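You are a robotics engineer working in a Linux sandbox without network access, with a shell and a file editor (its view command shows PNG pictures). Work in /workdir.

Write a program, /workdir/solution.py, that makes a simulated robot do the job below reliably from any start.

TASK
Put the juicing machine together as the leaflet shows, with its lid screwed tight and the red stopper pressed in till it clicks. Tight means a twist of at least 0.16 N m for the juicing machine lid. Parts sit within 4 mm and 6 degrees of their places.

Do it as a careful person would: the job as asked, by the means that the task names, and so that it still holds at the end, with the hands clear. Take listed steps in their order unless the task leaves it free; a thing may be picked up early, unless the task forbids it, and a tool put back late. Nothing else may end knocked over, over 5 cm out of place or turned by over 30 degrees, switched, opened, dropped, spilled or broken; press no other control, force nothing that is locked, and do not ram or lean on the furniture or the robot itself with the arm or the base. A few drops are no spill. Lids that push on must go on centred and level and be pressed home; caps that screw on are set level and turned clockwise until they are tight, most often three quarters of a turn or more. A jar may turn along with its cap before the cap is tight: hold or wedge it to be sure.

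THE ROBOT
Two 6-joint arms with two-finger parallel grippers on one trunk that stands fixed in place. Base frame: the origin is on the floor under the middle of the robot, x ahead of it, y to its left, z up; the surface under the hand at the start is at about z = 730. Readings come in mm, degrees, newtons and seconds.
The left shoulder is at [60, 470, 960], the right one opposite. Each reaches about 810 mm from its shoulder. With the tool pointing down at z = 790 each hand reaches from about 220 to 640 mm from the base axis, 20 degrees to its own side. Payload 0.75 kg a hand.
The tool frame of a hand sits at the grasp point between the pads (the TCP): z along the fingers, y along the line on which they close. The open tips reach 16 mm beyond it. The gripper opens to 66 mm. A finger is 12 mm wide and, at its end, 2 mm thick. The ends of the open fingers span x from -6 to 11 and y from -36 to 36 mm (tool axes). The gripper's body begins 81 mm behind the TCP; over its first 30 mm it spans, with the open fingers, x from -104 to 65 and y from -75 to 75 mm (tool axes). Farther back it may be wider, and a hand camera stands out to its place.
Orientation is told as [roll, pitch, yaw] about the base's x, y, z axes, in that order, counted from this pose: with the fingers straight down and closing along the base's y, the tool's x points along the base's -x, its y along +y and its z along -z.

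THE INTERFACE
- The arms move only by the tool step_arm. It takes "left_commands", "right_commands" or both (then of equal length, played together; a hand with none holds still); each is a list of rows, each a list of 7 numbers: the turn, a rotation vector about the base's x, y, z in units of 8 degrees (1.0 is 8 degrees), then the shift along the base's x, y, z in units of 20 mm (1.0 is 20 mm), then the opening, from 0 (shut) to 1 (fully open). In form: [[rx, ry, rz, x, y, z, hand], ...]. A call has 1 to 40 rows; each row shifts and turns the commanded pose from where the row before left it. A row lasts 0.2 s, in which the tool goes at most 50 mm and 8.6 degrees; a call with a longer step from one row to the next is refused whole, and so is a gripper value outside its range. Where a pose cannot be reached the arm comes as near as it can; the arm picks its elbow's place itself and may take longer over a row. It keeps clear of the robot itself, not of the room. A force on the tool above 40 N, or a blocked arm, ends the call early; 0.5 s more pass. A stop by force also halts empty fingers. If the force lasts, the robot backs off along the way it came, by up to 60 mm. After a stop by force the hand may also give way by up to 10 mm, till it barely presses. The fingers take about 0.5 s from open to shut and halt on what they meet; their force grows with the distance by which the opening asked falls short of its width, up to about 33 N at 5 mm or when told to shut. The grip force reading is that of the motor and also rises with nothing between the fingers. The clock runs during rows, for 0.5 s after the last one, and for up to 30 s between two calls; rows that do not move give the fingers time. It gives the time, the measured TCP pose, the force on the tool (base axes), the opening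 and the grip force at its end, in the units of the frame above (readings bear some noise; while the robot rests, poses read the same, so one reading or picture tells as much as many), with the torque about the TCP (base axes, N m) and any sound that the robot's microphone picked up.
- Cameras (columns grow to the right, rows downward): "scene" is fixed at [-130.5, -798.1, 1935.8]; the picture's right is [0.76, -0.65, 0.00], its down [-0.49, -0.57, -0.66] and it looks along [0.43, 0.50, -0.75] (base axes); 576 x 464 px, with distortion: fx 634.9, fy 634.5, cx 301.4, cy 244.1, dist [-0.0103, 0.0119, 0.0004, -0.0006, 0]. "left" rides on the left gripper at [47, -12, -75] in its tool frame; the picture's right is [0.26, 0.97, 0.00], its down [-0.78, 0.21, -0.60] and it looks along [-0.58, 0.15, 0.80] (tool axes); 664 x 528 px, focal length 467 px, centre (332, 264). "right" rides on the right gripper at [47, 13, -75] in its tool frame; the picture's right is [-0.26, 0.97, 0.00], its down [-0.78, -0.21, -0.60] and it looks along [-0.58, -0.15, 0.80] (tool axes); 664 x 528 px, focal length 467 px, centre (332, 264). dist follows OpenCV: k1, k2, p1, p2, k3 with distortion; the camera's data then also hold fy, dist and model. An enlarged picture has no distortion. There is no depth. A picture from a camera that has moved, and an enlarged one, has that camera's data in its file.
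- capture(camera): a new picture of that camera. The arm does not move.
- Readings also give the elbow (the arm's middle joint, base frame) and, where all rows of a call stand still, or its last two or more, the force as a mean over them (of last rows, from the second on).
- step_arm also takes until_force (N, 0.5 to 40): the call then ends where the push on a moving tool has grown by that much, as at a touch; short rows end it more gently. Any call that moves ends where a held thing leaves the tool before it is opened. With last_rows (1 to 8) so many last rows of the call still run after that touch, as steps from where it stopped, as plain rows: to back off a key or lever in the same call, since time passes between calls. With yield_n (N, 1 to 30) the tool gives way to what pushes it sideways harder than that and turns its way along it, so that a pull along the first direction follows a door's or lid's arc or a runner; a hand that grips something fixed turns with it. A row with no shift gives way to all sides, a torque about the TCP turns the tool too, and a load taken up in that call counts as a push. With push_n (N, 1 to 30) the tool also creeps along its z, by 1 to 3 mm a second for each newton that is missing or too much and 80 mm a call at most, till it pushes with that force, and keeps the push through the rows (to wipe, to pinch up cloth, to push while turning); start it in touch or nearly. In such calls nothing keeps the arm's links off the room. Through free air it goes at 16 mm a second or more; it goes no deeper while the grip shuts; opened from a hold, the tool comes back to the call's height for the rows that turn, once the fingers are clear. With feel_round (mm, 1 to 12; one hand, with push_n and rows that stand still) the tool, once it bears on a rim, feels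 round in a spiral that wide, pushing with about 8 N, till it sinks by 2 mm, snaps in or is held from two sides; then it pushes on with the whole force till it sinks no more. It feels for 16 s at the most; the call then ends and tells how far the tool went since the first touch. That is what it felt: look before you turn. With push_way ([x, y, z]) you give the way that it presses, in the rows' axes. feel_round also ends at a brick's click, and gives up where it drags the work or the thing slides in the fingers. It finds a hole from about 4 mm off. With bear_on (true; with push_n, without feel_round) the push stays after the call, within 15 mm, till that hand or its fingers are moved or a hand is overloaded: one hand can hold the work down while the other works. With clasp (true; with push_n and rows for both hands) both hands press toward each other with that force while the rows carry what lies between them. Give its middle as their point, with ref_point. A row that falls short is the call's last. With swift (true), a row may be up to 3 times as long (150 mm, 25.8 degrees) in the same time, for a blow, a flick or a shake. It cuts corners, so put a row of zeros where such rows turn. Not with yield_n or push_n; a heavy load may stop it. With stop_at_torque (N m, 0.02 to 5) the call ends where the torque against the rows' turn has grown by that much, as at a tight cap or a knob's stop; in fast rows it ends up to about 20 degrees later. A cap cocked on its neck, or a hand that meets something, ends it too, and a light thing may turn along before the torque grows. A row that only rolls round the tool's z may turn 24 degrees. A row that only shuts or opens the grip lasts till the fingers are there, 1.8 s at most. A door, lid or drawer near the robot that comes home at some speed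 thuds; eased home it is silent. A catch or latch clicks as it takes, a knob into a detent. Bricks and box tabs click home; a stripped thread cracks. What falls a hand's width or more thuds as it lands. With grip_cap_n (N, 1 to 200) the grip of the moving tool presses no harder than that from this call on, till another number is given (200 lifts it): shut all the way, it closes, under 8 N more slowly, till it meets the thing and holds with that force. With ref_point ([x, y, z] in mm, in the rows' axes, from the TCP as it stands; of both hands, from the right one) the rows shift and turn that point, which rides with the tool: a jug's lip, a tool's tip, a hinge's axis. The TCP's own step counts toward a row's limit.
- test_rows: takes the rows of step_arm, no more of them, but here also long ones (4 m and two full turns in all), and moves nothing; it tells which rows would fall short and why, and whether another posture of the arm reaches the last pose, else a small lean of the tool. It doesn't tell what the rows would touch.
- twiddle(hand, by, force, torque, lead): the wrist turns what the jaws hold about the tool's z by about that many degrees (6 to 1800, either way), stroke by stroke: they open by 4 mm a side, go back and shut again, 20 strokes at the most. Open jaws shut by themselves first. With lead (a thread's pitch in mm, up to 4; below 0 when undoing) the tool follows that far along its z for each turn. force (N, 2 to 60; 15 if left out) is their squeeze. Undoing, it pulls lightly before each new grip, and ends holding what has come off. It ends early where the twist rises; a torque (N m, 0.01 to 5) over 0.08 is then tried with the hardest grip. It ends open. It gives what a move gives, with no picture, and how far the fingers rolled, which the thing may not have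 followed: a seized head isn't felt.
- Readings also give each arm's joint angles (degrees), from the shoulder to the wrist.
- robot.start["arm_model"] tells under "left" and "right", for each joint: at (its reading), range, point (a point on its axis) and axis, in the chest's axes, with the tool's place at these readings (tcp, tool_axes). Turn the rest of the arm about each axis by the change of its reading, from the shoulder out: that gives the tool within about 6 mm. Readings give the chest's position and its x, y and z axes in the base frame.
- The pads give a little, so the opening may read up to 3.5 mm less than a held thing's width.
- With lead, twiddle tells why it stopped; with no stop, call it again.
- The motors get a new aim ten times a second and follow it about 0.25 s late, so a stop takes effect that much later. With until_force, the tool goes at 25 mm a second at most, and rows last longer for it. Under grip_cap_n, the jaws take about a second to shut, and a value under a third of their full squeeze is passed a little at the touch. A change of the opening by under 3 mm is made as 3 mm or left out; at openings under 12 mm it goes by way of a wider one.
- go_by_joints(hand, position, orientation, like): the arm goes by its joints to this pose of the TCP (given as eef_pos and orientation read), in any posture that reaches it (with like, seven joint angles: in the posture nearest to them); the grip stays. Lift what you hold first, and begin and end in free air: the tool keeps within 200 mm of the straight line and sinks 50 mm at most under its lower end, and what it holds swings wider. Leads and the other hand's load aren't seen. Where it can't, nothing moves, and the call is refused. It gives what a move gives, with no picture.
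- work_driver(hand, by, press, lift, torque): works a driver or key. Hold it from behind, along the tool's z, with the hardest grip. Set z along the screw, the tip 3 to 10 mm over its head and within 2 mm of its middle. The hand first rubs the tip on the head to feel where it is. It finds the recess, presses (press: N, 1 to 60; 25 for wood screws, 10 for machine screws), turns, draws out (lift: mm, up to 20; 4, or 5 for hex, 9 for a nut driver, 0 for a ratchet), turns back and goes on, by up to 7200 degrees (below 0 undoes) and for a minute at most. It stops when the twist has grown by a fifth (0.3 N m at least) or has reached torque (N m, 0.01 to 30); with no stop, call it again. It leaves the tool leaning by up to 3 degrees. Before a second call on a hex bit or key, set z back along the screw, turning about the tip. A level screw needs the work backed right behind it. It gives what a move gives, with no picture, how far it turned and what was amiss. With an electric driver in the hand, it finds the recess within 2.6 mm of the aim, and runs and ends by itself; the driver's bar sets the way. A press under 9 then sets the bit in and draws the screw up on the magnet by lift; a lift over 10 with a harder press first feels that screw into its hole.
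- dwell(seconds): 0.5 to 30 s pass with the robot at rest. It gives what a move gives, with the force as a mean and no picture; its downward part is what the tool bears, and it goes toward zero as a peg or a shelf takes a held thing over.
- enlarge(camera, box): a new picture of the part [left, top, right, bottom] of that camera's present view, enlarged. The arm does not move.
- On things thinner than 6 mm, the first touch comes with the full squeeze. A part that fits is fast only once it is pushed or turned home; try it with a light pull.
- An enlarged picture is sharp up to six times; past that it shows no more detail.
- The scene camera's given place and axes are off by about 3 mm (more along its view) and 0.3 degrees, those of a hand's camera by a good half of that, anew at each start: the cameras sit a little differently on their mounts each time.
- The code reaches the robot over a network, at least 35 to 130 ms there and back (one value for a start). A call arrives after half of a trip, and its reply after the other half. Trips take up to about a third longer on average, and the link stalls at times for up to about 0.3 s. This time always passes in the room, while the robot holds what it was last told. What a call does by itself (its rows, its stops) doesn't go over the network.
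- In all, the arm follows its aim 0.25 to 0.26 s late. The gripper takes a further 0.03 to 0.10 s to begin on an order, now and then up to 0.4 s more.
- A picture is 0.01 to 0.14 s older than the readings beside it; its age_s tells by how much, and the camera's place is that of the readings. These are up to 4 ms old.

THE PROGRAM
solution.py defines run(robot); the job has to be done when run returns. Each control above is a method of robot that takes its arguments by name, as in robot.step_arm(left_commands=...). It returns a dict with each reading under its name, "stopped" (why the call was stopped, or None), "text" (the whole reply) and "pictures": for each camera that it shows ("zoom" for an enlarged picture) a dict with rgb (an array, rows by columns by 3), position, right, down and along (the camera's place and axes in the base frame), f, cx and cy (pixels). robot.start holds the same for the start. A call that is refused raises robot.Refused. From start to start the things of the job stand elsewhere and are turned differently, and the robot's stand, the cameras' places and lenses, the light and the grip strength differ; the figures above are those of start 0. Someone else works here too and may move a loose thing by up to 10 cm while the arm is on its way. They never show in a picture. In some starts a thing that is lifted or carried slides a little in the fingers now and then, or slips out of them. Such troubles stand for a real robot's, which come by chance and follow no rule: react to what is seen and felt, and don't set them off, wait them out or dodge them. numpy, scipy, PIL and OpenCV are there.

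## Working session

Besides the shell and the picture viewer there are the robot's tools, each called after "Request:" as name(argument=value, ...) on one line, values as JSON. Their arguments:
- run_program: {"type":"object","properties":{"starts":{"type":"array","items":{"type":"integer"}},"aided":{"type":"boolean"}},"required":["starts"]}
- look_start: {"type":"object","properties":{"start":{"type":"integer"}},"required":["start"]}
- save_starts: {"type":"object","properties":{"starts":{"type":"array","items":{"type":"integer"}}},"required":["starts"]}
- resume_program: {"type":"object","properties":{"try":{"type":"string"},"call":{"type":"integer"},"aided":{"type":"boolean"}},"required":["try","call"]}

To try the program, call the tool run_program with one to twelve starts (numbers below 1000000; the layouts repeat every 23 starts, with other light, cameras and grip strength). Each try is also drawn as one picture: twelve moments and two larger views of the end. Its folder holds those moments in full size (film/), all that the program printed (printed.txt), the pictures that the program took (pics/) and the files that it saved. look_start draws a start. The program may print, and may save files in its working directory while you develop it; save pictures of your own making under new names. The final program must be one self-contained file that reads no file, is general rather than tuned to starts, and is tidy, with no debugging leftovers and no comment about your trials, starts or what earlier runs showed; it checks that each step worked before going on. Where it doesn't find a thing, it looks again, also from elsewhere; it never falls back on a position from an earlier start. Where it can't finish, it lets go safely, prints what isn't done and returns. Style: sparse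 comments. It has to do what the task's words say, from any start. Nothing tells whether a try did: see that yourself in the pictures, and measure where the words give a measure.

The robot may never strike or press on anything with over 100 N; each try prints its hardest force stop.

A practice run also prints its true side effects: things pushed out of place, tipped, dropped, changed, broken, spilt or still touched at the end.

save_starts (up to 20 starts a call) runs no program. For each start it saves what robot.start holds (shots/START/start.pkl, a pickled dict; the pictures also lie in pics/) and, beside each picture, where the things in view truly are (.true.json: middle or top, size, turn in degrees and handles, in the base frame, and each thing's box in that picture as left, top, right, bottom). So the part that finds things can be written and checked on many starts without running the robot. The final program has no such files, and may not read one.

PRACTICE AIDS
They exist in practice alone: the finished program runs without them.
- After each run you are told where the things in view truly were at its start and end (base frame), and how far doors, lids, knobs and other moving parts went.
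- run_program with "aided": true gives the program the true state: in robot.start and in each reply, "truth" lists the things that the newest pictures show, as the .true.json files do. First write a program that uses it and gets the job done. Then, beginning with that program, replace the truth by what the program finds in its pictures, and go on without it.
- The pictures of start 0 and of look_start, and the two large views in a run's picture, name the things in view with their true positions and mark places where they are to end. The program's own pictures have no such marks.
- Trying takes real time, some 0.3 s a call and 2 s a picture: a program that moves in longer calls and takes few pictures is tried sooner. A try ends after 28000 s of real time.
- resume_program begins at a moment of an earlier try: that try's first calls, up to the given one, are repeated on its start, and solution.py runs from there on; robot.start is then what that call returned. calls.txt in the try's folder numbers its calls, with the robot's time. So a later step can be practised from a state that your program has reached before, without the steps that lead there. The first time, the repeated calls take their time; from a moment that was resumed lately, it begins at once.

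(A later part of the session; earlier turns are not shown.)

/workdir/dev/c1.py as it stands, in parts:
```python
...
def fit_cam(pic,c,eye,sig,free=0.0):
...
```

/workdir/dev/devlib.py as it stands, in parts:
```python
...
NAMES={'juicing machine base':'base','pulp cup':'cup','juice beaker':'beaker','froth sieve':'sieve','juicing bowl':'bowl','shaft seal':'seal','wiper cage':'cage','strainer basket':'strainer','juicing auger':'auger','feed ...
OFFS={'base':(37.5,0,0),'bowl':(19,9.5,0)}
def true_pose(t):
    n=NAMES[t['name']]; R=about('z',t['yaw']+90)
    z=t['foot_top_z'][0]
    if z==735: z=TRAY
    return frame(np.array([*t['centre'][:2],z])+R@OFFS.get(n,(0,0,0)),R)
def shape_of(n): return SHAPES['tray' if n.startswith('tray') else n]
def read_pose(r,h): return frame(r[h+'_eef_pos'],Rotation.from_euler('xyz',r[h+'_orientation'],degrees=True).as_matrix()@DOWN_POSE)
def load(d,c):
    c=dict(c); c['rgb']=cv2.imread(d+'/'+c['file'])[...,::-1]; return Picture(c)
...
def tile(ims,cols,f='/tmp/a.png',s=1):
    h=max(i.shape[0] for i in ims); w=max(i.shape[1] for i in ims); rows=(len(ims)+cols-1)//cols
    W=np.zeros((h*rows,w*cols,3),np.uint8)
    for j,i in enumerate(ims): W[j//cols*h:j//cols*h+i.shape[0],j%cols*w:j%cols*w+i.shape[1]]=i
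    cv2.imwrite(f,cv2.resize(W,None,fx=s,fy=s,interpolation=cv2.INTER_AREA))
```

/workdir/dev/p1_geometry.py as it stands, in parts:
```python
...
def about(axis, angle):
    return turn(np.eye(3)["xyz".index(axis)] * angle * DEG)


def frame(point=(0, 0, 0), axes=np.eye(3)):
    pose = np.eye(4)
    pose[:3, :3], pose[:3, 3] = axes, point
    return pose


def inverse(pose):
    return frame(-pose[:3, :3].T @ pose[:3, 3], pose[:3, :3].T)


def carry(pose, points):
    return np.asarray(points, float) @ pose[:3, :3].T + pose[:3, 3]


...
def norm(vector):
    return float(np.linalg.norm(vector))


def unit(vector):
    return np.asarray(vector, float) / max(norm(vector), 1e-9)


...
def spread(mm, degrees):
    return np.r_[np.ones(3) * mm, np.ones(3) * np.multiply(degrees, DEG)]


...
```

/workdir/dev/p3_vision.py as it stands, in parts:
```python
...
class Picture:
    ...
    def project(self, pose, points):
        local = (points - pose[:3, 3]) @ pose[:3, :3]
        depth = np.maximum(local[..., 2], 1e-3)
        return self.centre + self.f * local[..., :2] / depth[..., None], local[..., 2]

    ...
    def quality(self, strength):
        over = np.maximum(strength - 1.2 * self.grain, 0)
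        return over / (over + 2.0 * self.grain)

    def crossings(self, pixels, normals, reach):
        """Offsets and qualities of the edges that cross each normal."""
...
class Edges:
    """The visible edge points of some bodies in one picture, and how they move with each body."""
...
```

View /tmp/a.png

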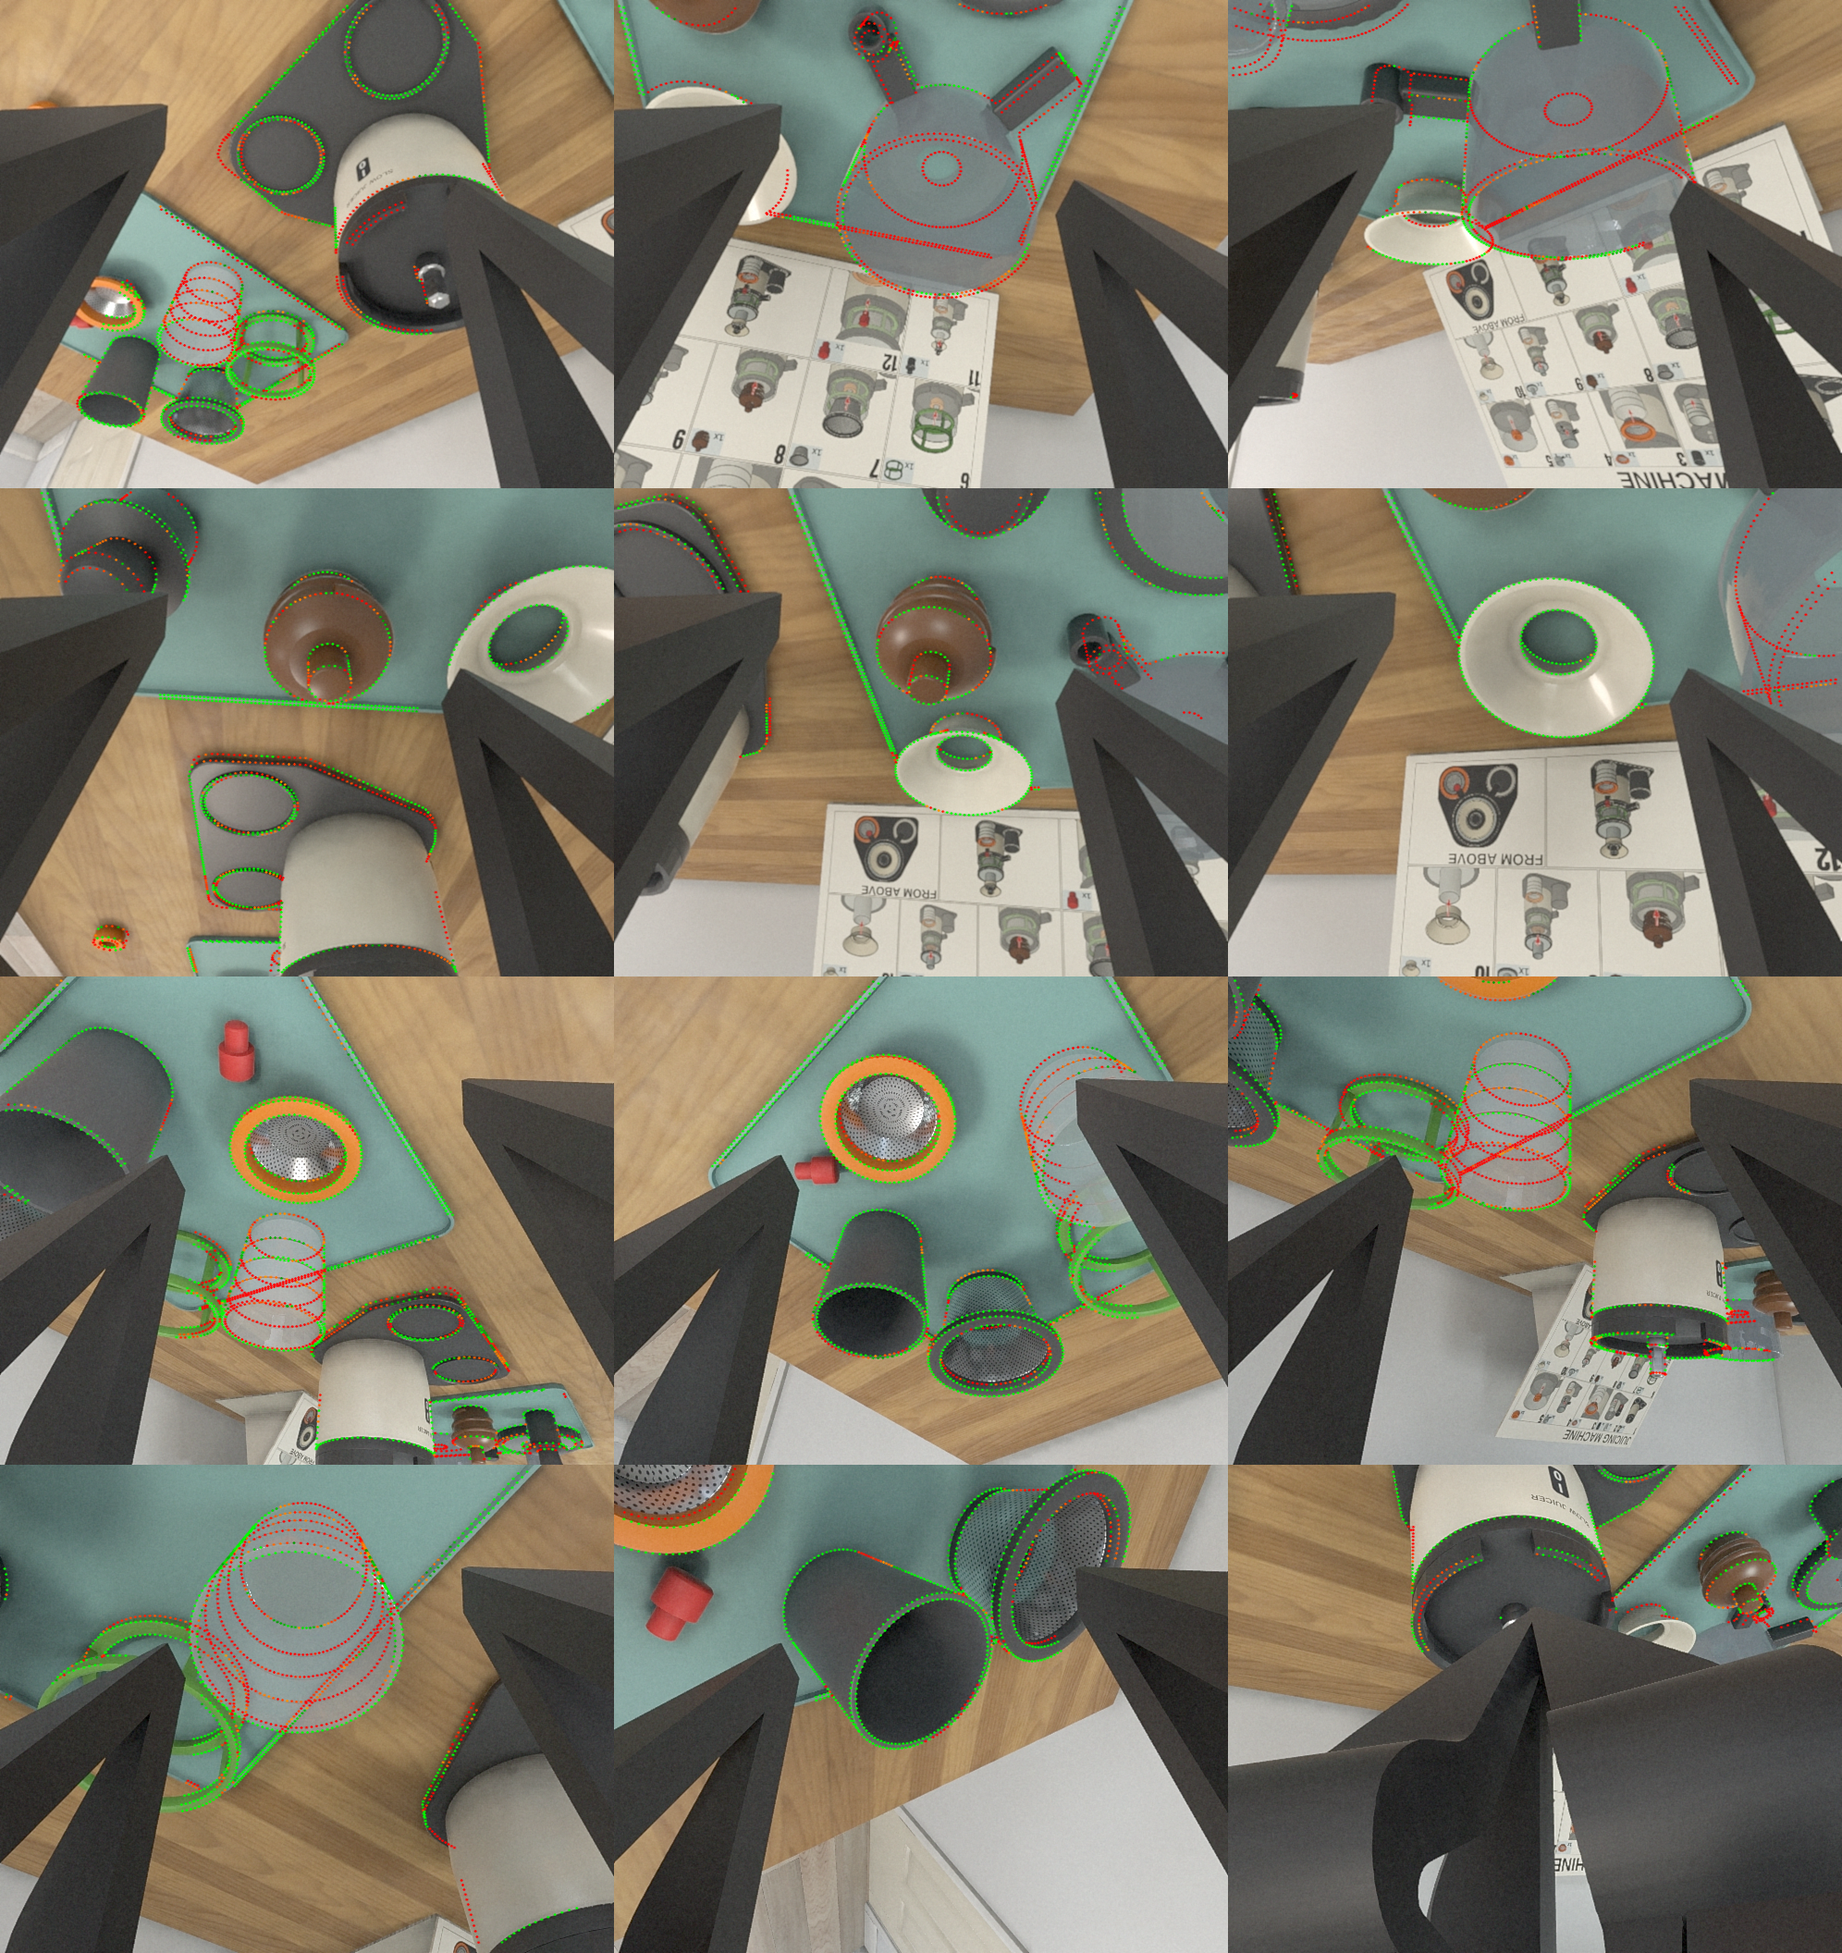

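```bash
cd /workdir/dev; cat > c2.py <<'E'
# fit all cameras, keep the results
from c1 import *
import multiprocessing as mp
SKIP=sys.argv[1].split(',') if len(sys.argv)>1 else []
def job(d):
    L=pickle.load(open(d+'/log.pkl','rb')); out=[]
    try: old={c['file']:c for c in pickle.load(open(d+'/fit.pkl','rb'))}
    except Exception: old={}
    for c in L:
        if c['cam']=='scene' and c['tag']=='scene': continue
        c2=dict(c); c2['truth']={n:t for n,t in c['truth'].items() if NAMES.get(n) not in SKIP}
        pic=load(d,c)
        r=fit_cam(pic,c2,pic.pose,spread(6,3.5) if c['cam']!='scene' else spread(3,.3))
        if r is None: continue
        c.update(eye=r['eye'],cov=r['cov'],merit=r['merit'],sup=r['sup'].mean(),n=len(r['sup']),given=pic.pose,grain=pic.grain); out.append(c)
    pickle.dump(out,open(d+'/fit.pkl','wb'))
    return [(c['tag'][:9],round(c['grain'],3)) for c in out if 'full' in c['tag'] or c['file'][:4] in('k020','k070','k005')]
if __name__=='__main__':
    for r in mp.Pool(2).map(job,sorted(glob.glob('../runs/009_*'))): print(r)
E
cat > c3.py <<'E'
# residual shape errors per edge
from c1 import *
from collections import defaultdict
D=defaultdict(list)
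for d in sorted(glob.glob('../runs/009_*')):
    for c in pickle.load(open(d+'/fit.pkl','rb')):
        sd=np.sqrt(np.diag(c['cov']))
        if c['cam']=='scene' or c['sup']<.3 or sd[:3].max()>.6: continue
        pic=load(d,c); eye=c['eye']; h=c['cam']
        T={NAMES[n]:true_pose(t) for n,t in c['truth'].items() if n in NAMES and 'stopper' not in n}
        bodies=[(shape_of(n),p) for n,p in T.items()]
        tool=eye@inverse(pic.pose)@read_pose(c['r'],h); g=c['r'][h+'_finger_gap']
        E=Edges(pic,eye,bodies,bodies+[(FINGERS[s],tool@frame((0,s*g/2,0))) for s in(-1,1)]+[(PALM,tool)])
        off,q=pic.crossings(E.pixels,E.normals,12)
        for i,(n,p) in enumerate(T.items()):
            m=(E.owner==i)&(E.depth<420)
            if not m.any(): continue
            J=np.einsum('ni,nik->nk',E.normals[m],E.by_body[m][:,:,:3])@p[:3,:3]
            D['tray' if 'tray' in n else n].append(np.c_[E.number[m],carry(inverse(p),E.points[m]),J,off[m],q[m]])
pickle.dump({n:np.concatenate(v) for n,v in D.items()},open('/tmp/res.pkl','wb'))
E
cat > c4.py <<'E'
from devlib import *
D=pickle.load(open('/tmp/res.pkl','rb'))
def score(A,pred,w=.9):
    return (A[:,11:15]*np.exp(-.5*((A[:,7:11]-pred[...,None])/w)**2)).max(-1).mean(-1)
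def grid(A,J1,J2,R=4,st=.25):
    if len(A)>2500: k=np.random.default_rng(0).permutation(len(A))[:2500]; A,J1,J2=A[k],J1[k],J2[k]
    g=np.arange(-R,R+.01,st); S=np.array([score(A,a*J1+g[:,None]*J2) for a in g])
    i,j=np.unravel_index(S.argmax(),S.shape); return g[i],g[j],S.max(),S[len(g)//2,len(g)//2]
for n in (sys.argv[1:] or D):
    A=D[n]; S=SHAPES[n]
    print(n,'shift xy %.2f %.2f (%.2f from %.2f)'%grid(A,A[:,4],A[:,5],5))
    for k in np.unique(A[:,0]).astype(int):
        B=A[A[:,0]==k]
        if len(B)<60: continue
        nr,nl=len(S.rings),len(S.lines)
        if k<nr or k>=nr+nl:
            e=S.rings[k] if k<nr else S.cones[(k-nr-nl)//2]
            c=e[2:4] if k<nr else e[4:6]
            rad=B[:,1:3]-c; rad/=np.linalg.norm(rad,axis=1)[:,None]
            a,b,s,s0=grid(B,(B[:,4:6]*rad).sum(1),B[:,6]*(k<nr))
            if k<nr: print('   ring',np.round(e[:2],1),'-> %.2f %.2f  (%.2f from %.2f)'%(e[0]+a,e[1]+b,s,s0),len(B), 'xy %.2f %.2f'%grid(B,B[:,4],B[:,5])[:2] if c[0] else '')
            elif (k-nr-nl)%2==0: print('   cone',e[:4],'dr %.2f (%.2f from %.2f)'%(a,s,s0))
        else:
            l=S.lines[k-nr]; t=unit(l[1]-l[0])
            if norm(l[1]-l[0])<15: continue
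            u=unit(np.cross(t,UP)) if abs(t[2])<.5 else np.array([1.,0,0]); v=np.cross(u,t)
            a,b,s,s0=grid(B,B[:,4:7]@u,B[:,4:7]@v)
            print('   line',l.round(0).ravel(),'by',a*u+b*v,'(%.2f from %.2f)'%(s,s0))
E
time python3 c2.py bowl; time python3 c3.py; time python3 c4.py | grep -v line
```

```text
[('froth_sie', 0.013), ('left', 0.012), ('leftfull', 0.014), ('leftfull', 0.015), ('leftfull', 0.015), ('right', 0.011), ('rightfull', 0.012), ('rightfull', 0.014), ('rightfull', 0.011)]
[('froth_sie', 0.012), ('left', 0.012), ('leftfull', 0.012), ('leftfull', 0.011), ('leftfull', 0.012), ('right', 0.014), ('rightfull', 0.012), ('rightfull', 0.012), ('rightfull', 0.012)]
[('froth_sie', 0.008), ('left', 0.016), ('leftfull', 0.016), ('leftfull', 0.017), ('leftfull', 0.016), ('right', 0.016), ('rightfull', 0.021), ('rightfull', 0.019), ('rightfull', 0.023)]
[('froth_sie', 0.012), ('left', 0.011), ('leftfull', 0.01), ('leftfull', 0.011), ('leftfull', 0.013), ('right', 0.014), ('rightfull', 0.012), ('rightfull', 0.013), ('rightfull', 0.014)]
base shift xy 0.25 0.00 (0.40 from 0.40)
   ring [ 70.5 130. ] -> 69.75 128.75  (0.67 from 0.54) 4228 
   ring [  7.5 183. ] -> 7.75 183.25  (0.42 from 0.40) 791 
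   ring [ 10.  155.5] -> 10.00 155.75  (0.54 from 0.53) 745 
   ring [ 66 156] -> 69.75 156.00  (0.59 from 0.31) 4190 
   ring [ 66 156] -> 64.50 155.50  (0.40 from 0.25) 921 
   ring [ 70.5 156. ] -> 69.75 156.25  (0.58 from 0.48) 4425 
   ring [ 70.5 156. ] -> 69.50 156.25  (0.38 from 0.17) 995 
   ring [42.5 13. ] -> 41.75 14.50  (0.47 from 0.43) 3925 xy -3.25 -1.25
   ring [39.5 13. ] -> 41.75 14.50  (0.48 from 0.42) 3672 xy -1.00 0.50
   ring [42.5 13. ] -> 40.75 9.00  (0.50 from 0.42) 3489 xy -0.50 2.75
   ring [39.5 13. ] -> 40.75 9.00  (0.49 from 0.45) 3258 xy -0.50 0.75
   cone (70, 62, 70.5, 128) dr 0.50 (0.41 from 0.39)
   cone (7.3, 158, 7.3, 182) dr 0.25 (0.38 from 0.38)
   cone (10, 143, 10, 155) dr -0.25 (0.29 from 0.29)
auger shift xy 0.25 0.00 (0.39 from 0.39)
   ring [10.5 78. ] -> 10.75 78.00  (0.40 from 0.39) 1513 
   ring [10.5 57. ] -> 11.00 57.50  (0.43 from 0.41) 755 
   ring [34 49] -> 34.00 49.75  (0.42 from 0.37) 4331 
   ring [26  0] -> 26.50 -0.25  (0.52 from 0.45) 938 
   cone (10.5, 58, 10.5, 78) dr 0.25 (0.36 from 0.36)
hopper shift xy 0.00 0.00 (0.70 from 0.70)
   ring [54.6 43.3] -> 54.60 43.30  (0.80 from 0.80) 5635 
   ring [23.  17.5] -> 22.75 17.50  (0.79 from 0.76) 1985 
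   ring [30.5  0. ] -> 31.50 0.25  (0.58 from 0.35) 1114 
   ring [28  0] -> 27.75 1.00  (0.61 from 0.46) 729 
   cone (31, 17, 55, 43) dr -0.50 (0.56 from 0.47)
tray shift xy 0.00 0.00 (0.61 from 0.61)
bowl shift xy 1.25 -5.00 (0.11 from 0.05)
   ring [65 85] -> 69.00 83.25  (0.10 from 0.07) 4161 
   ring [61.5 85. ] -> 57.50 82.75  (0.09 from 0.06) 3936 
   ring [63  0] -> 65.00 2.50  (0.06 from 0.06) 4018 
   ring [15  8] -> 11.00 12.00  (0.01 from 0.00) 1087 
   ring [11. 30.] -> 14.50 26.00  (0.06 from 0.04) 1285 xy 3.00 1.75
   ring [ 7. 30.] -> 4.50 32.50  (0.06 from 0.05) 1046 xy 3.50 -3.75
   ring [11  0] -> 7.25 2.25  (0.06 from 0.04) 564 xy 3.25 -2.75
   cone (63, 0, 65, 85) dr -0.50 (0.00 from 0.00)
   cone (11, 0, 11, 30.0) dr -4.00 (0.08 from 0.06)
lid shift xy 0.00 0.00 (0.47 from 0.47)
   ring [70.2 15. ] -> 70.20 15.00  (0.55 from 0.55) 8765 
   ring [59.8 15. ] -> 60.05 14.75  (0.65 from 0.59) 7756 
   ring [70.3  0. ] -> 69.05 -2.00  (0.59 from 0.42) 2280 
   ring [27 80] -> 26.75 79.75  (0.41 from 0.37) 3361 
   ring [24 80] -> 26.75 79.75  (0.41 from 0.36) 3003 
   ring [27 15] -> 27.00 15.50  (0.21 from 0.19) 3689 
   cone (27, 15, 27, 80) dr 0.00 (0.41 from 0.41)
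pusher shift xy 0.00 0.00 (0.43 from 0.43)
   ring [28 56] -> 28.00 55.75  (0.56 from 0.56) 2492 
   ring [28 52] -> 27.50 52.00  (0.49 from 0.38) 1351 
   ring [17.  84.5] -> 16.75 84.25  (0.44 from 0.40) 1670 
   ring [13.  89.5] -> 13.00 89.75  (0.37 from 0.36) 1570 
   ring [14 57] -> 14.00 56.75  (0.47 from 0.47) 698 
   ring [22  1] -> 22.25 2.25  (0.42 from 0.37) 955 
   cone (22, 1, 22, 52) dr -0.75 (0.41 from 0.35)
   cone (14, 57, 17, 84.5) dr 0.00 (0.39 from 0.39)
beaker shift xy -0.25 0.00 (0.36 from 0.35)
   ring [43 95] -> 43.00 95.00  (0.61 from 0.61) 6187 
   ring [40 95] -> 43.00 95.00  (0.60 from 0.38) 5804 
   ring [41.5 72.5] -> 41.75 73.75  (0.29 from 0.22) 6133 
   ring [40.1 51.5] -> 40.35 54.00  (0.28 from 0.25) 5939 
   ring [38.6 30. ] -> 39.10 29.50  (0.27 from 0.22) 5583 
   ring [36.5  0. ] -> 33.75 4.00  (0.33 from 0.27) 5067 
   cone (36.5, 0, 43, 95) dr 0.00 (0.57 from 0.57)
seal shift xy 0.00 0.00 (0.68 from 0.68)
   ring [19 19] -> 19.00 19.00  (0.73 from 0.73) 2238 
   ring [10.5 19. ] -> 10.50 19.25  (0.80 from 0.79) 1224 
   ring [19  5] -> 18.50 5.00  (0.67 from 0.55) 1032 
   ring [10.5  0. ] -> 10.75 1.75  (0.57 from 0.19) 339 
   cone (19, 5, 19, 19) dr 0.00 (0.79 from 0.79)
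cage shift xy 0.00 0.00 (0.53 from 0.53)
   ring [58 62] -> 57.75 62.00  (0.64 from 0.62) 6331 
   ring [53 61] -> 53.00 60.75  (0.56 from 0.54) 5606 
   ring [53 53] -> 53.25 52.50  (0.69 from 0.65) 2647 
   ring [58 53] -> 57.50 52.25  (0.51 from 0.49) 3296 
   ring [56  8] -> 55.75 8.00  (0.51 from 0.51) 5979 
   ring [47  8] -> 47.00 8.00  (0.59 from 0.59) 4852 
   ring [56  0] -> 55.50 1.75  (0.52 from 0.14) 3278 
   ring [47  0] -> 47.25 0.25  (0.65 from 0.59) 2006 
cup shift xy 0.00 0.00 (0.62 from 0.62)
   ring [43 95] -> 40.00 95.00  (0.69 from 0.55) 4157 
   ring [40 95] -> 40.00 95.00  (0.69 from 0.69) 3913 
   ring [36.5  0. ] -> 36.50 0.50  (0.65 from 0.59) 1110 
   cone (36.5, 0, 43, 95) dr -0.25 (0.58 from 0.57)
sieve shift xy 0.00 0.00 (0.65 from 0.65)
   ring [46 31] -> 46.00 31.00  (0.71 from 0.71) 4229 
   ring [35.5 31. ] -> 35.50 31.25  (0.74 from 0.74) 3238 
   ring [46 27] -> 45.75 26.50  (0.75 from 0.72) 1536 
   ring [35 18] -> 34.00 18.00  (0.64 from 0.31) 1918 
strainer shift xy 0.00 -0.25 (0.54 from 0.54)
   ring [59.3 74. ] -> 59.30 74.00  (0.71 from 0.71) 5108 
   ring [48.6 74. ] -> 48.85 74.00  (0.48 from 0.46) 4297 
   ring [59.5 68. ] -> 58.75 67.50  (0.76 from 0.61) 2550 
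   ring [48.5 68. ] -> 47.50 65.50  (0.72 from 0.18) 2060 
   ring [39  8] -> 38.50 7.25  (0.64 from 0.60) 1635 
   ring [39  0] -> 39.25 1.50  (0.74 from 0.51) 1488 
   cone (39, 8, 50, 68) dr 0.50 (0.45 from 0.38)
real	2m6.044s
user	4m6.002s
sys	0m1.884s

real	0m18.140s
user	0m17.670s
sys	0m0.505s

real	0m24.409s
user	0m20.145s
sys	0m4.062s
```

```bash
cd /workdir/dev; cat > c5.py <<'E'
from c1 import *
from scipy.ndimage import maximum_filter
def views(name,maxd=330,runs='../runs/009_*',maxn=30):
    out=[]
    for d in sorted(glob.glob(runs)):
        for c in pickle.load(open(d+'/fit.pkl','rb')):
            sd=np.sqrt(np.diag(c['cov']))
            if c['sup']<.3 or c['cam']=='scene' or sd[:3].max()>.5: continue
            t=[t for n,t in c['truth'].items() if NAMES.get(n)==name][0]; T=true_pose(t)
            loc=carry(inverse(c['eye']),t['centre'])
            if loc[2]<50 or norm(loc)>maxd or abs(loc[0]/loc[2])>.4 or not -.5<loc[1]/loc[2]<.3: continue
            out.append((d,c,T))
    k=np.random.default_rng(0).permutation(len(out))[:maxn]
    return [(load(out[i][0],out[i][1]),inverse(out[i][2])@out[i][1]['eye']) for i in k]
def ev(V,P,Tn):
    tot=0
    for pic,eye in V:
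        u,_=pic.project(eye,P); u2,_=pic.project(eye,P+.1*Tn); t=u2-u; t/=np.linalg.norm(t,axis=-1,keepdims=True)+1e-9
        sh=u.shape[:-1]; uu=u.reshape(-1,sh[-1],2).astype(np.float32)
        G=cv2.remap(pic.tensor,uu[...,0],uu[...,1],cv2.INTER_LINEAR).reshape(*sh,3); nx,ny=t[...,1],-t[...,0]
        a=G[...,0]*nx*nx+2*G[...,1]*nx*ny+G[...,2]*ny*ny
        tot=tot+pic.quality(np.sqrt(np.maximum(a-4*(G[...,0]+G[...,2]-a),0))).mean(-1)
    return tot/len(V)
def rings(V,x,y,r,z,span=(0,360),n=60):
    x,y,r,z=[a[...,None] for a in np.broadcast_arrays(*[np.asarray(a,float) for a in(x,y,r,z)])]
    th=np.linspace(*span,n,endpoint=False)*DEG
    P=np.stack([x+r*np.cos(th),y+r*np.sin(th),z+0*th],-1); return ev(V,P,np.stack([-np.sin(th),np.cos(th),0*th],-1))
def peaks(S,a,b,k=10):
    pk=sorted(np.argwhere(S==maximum_filter(S,3)),key=lambda p:-S[tuple(p)])[:k]
    return ' '.join('(%.2f,%.2f|%d)'%(a[i],b[j],100*S[i,j]) for i,j in pk)
def rz(V,x,y,rr,zz,span=(0,360),st=.25,k=10):
    r=np.arange(*rr,st); z=np.arange(*zz,st); S=rings(V,x,y,r[:,None],z[None],span); print('  rz',peaks(S,r,z,k)); return S
def xy(V,xx,yy,r,z,st=.25):
    x=np.arange(*xx,st); y=np.arange(*yy,st); S=rings(V,x[:,None],y[None],r,z); print('  xy',r,z,peaks(S,x,y,3)); i,j=np.unravel_index(S.argmax(),S.shape); return x[i],y[j]
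if __name__=='__main__':
    V=views('bowl'); print(len(V))
    for r in (62,63,64,65,66): x,y=xy(V,(-14,14),(-14,14),r,85,.5)
    x,y=xy(V,(-14,14),(-14,14),64,85,.5)
    rz(V,x,y,(55,70),(70,90)); rz(V,x,y,(52,70),(-3,14)); rz(V,x,y,(10,22),(-3,14))
    for z in (24,27,30,33): a=xy(V,(-100,-75),(-80,-55),11,z,.5)
    V=views('base',400); print('base',len(V))
    rz(V,0,0,(60,74),(125,160),(-130,130)); rz(V,0,0,(58,74),(5,30))
    for s in (-1,1): rz(V,-102.4,s*71.7,(34,47),(5,20))
    V=views('beaker'); print('beaker',len(V)); rz(V,0,0,(36,45),(25,80),st=.4); rz(V,0,0,(30,40),(-2,8))
E
time python3 c5.py
```

```text
12
  xy 62 85 (1.50,-10.00|39) (11.50,-4.00|10) (13.00,-5.50|10)
  xy 63 85 (0.00,-11.00|39) (2.00,-9.50|39) (1.00,-8.00|38)
  xy 64 85 (-1.00,-9.00|41) (13.00,-10.00|10) (11.50,-13.00|10)
  xy 65 85 (-0.50,-9.50|40) (2.50,-7.50|29) (11.50,-11.50|10)
  xy 66 85 (-1.00,-8.00|30) (0.00,-9.50|30) (-2.00,-8.50|30)
  xy 64 85 (-1.00,-9.00|41) (13.00,-10.00|10) (11.50,-13.00|10)
  rz (64.25,85.25|41) (62.50,86.50|38) (68.00,82.50|26) (66.25,89.00|13) (66.25,89.75|12) (65.00,76.25|10) (58.50,81.25|10) (64.25,76.50|10) (65.00,77.00|10) (64.50,73.50|10)
  rz (61.75,1.25|17) (58.25,5.75|13) (59.75,4.00|12) (61.00,13.75|9) (60.50,13.75|9) (60.00,13.75|9) (60.75,8.50|9) (58.75,12.50|9) (61.00,9.75|9) (61.00,10.50|8)
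  rz (15.50,3.75|10) (16.50,7.00|7) (11.00,13.50|4) (11.25,13.00|4) (12.00,11.50|4) (12.25,13.00|4) (12.50,12.50|4) (12.75,12.00|4) (13.25,11.25|4) (10.50,11.75|4)
  xy 11 24 (-90.00,-72.50|58) (-88.00,-73.00|52) (-91.50,-75.00|44)
  xy 11 27 (-91.00,-70.00|54) (-92.50,-73.00|48) (-83.00,-55.50|17)
  xy 11 30 (-94.50,-69.00|49) (-92.50,-68.50|47) (-88.50,-55.50|15)
  xy 11 33 (-97.00,-67.50|41) (-95.50,-67.50|40) (-92.00,-55.50|13)
base 30
  rz (69.50,156.25|58) (62.50,153.50|54) (60.50,155.50|49) (66.75,158.25|49) (68.25,149.75|39) (70.00,129.50|38) (60.00,142.00|28) (63.25,140.00|27) (62.75,140.75|27) (60.00,139.75|27)
  rz (68.00,13.75|38) (67.75,13.00|38) (69.50,18.75|35) (69.75,21.25|35) (70.00,24.25|33) (71.00,29.50|31)
  rz (41.25,9.75|50) (42.25,13.50|49) (42.50,12.50|49) (41.75,14.75|48) (37.50,17.75|33)
  rz (40.00,11.75|53) (40.25,12.50|53) (40.75,9.25|52) (39.75,10.00|51) (42.75,11.25|51) (42.25,12.25|51) (42.50,11.75|51) (42.25,14.75|51) (42.50,14.00|50) (34.50,15.50|30)
beaker 30
  rz (39.20,29.40|28) (42.00,71.80|26) (41.60,73.80|26) (42.40,73.00|26) (38.80,32.20|26) (39.60,30.60|26) (38.40,31.00|25) (41.20,53.00|25) (40.80,51.40|25) (40.40,54.20|25)
  rz (34.00,4.75|33) (36.50,-0.50|29) (35.50,0.50|26) (37.75,6.75|17)
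real	0m11.442s
user	0m11.118s
sys	0m0.498s
```

```bash
cd /workdir/dev; sed -i "s/'bowl':(19,9.5,0)/'bowl':(18.7,0,0)/" devlib.py; cat > c6.py <<'E'
from c5 import *
def ortho(pic,eye,z,ext,s):
    x0,x1,y0,y1=ext
    X,Y=np.meshgrid(np.arange(x0,x1,1/s),np.arange(y1,y0,-1/s))
    u=pic.project(eye,np.stack([X,Y,np.full_like(X,z)],-1))[0].astype(np.float32)
    im=cv2.remap(pic.rgb[...,::-1],u[...,0],u[...,1],cv2.INTER_CUBIC); return im
def grid(im,ext,s,st=10):
    x0,x1,y0,y1=ext
    for x in range(int(np.ceil(x0/st)*st),x1,st):
        cv2.putText(im,str(x),(int((x-x0)*s)-8,10),0,.33,(0,255,255))
        for y in range(int(np.ceil(y0/st)*st),y1,st):
            cv2.drawMarker(im,(int((x-x0)*s),int((y1-y)*s)),(0,255,255),0,5)
            cv2.putText(im,str(y),(0,int((y1-y)*s)+4),0,.33,(0,255,255))
    return im
def edgeortho(V,z,ext,s,R=np.eye(4)):
    tot=0
    for pic,eye in V:
        L=np.log(ortho(pic,R@eye,z,ext,s).astype(np.float32)+25); L=cv2.GaussianBlur(L,(0,0),s*.4)
        g=np.sqrt((cv2.Sobel(L,-1,1,0)**2+cv2.Sobel(L,-1,0,1)**2).sum(2))/8*s
        tot=tot+g/(g+.08)
    tot=tot/len(V); return cv2.cvtColor(np.clip((tot-.15)*500,0,255).astype(np.uint8),cv2.COLOR_GRAY2BGR)
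if __name__=='__main__':
    V=views('bowl',420); print(len(V))
    rz(V,0,0,(55,70),(78,90)); rz(V,0,0,(52,70),(-3,14)); rz(V,0,0,(10,22),(-3,14))
    for z in (22,23,24,25,26): a=xy(V,(-95,-85),(-68,-58),10.5,z,.25)
    rz(V,-89.5,-62.7,(4,14),(-3,30))
    ims=[]
    ext=(55,130,-25,25)
    for side,zs in ((JUICE_SIDE,(12,16,20,24)),(PULP_SIDE,(16,20,22,24))):
        for z in zs: ims.append(grid(edgeortho(V,z,ext,6,frame(axes=about('z',-side))),ext,6))
    V=views('base',400)
    ext=(-80,-5,-65,65)
    for z in (141,156): ims.append(cv2.rotate(grid(edgeortho(V,z,ext,3.4),ext,3.4),cv2.ROTATE_90_CLOCKWISE))
    ext=(-155,-50,20,125)
    for z in (10,14): ims.append(grid(edgeortho(V,z,ext,2.85),ext,2.85))
    tile(ims,4)
E
time python3 c6.py
```

```text
30
  rz (64.50,84.50|33) (62.25,86.00|31) (57.00,89.25|17) (64.00,79.50|9) (57.75,79.75|9) (65.00,78.00|8) (56.25,79.00|8)
  rz (62.50,1.00|15) (59.50,-2.75|11) (58.25,5.00|10) (60.50,13.75|9) (57.25,9.00|7) (56.50,9.50|7) (56.50,8.50|7) (56.75,8.00|7) (56.25,7.75|7) (61.25,9.00|7)
  rz (15.50,1.25|5) (14.25,4.75|4) (16.50,4.25|4) (14.25,5.50|4) (15.25,7.00|3) (15.75,6.25|3) (18.25,0.25|3) (19.25,-2.00|3) (19.75,-2.75|3) (21.75,13.50|2)
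  xy 10.5 22 (-87.50,-65.25|49) (-87.00,-65.00|49) (-86.00,-63.50|49)
  xy 10.5 23 (-87.75,-64.50|51)
  xy 10.5 24 (-88.25,-64.25|53)
  xy 10.5 25 (-89.25,-64.00|54)
  xy 10.5 26 (-90.25,-64.00|53) (-93.00,-60.50|37) (-85.25,-68.00|3)
  rz (7.00,23.00|73) (9.25,26.25|57) (11.50,24.00|52) (11.50,-1.00|43) (10.50,-3.00|42) (11.75,18.25|27) (11.75,19.00|27) (4.00,14.75|17) (4.25,29.75|16) (4.00,11.75|15)
real	0m12.493s
user	0m12.117s
sys	0m0.527s
```

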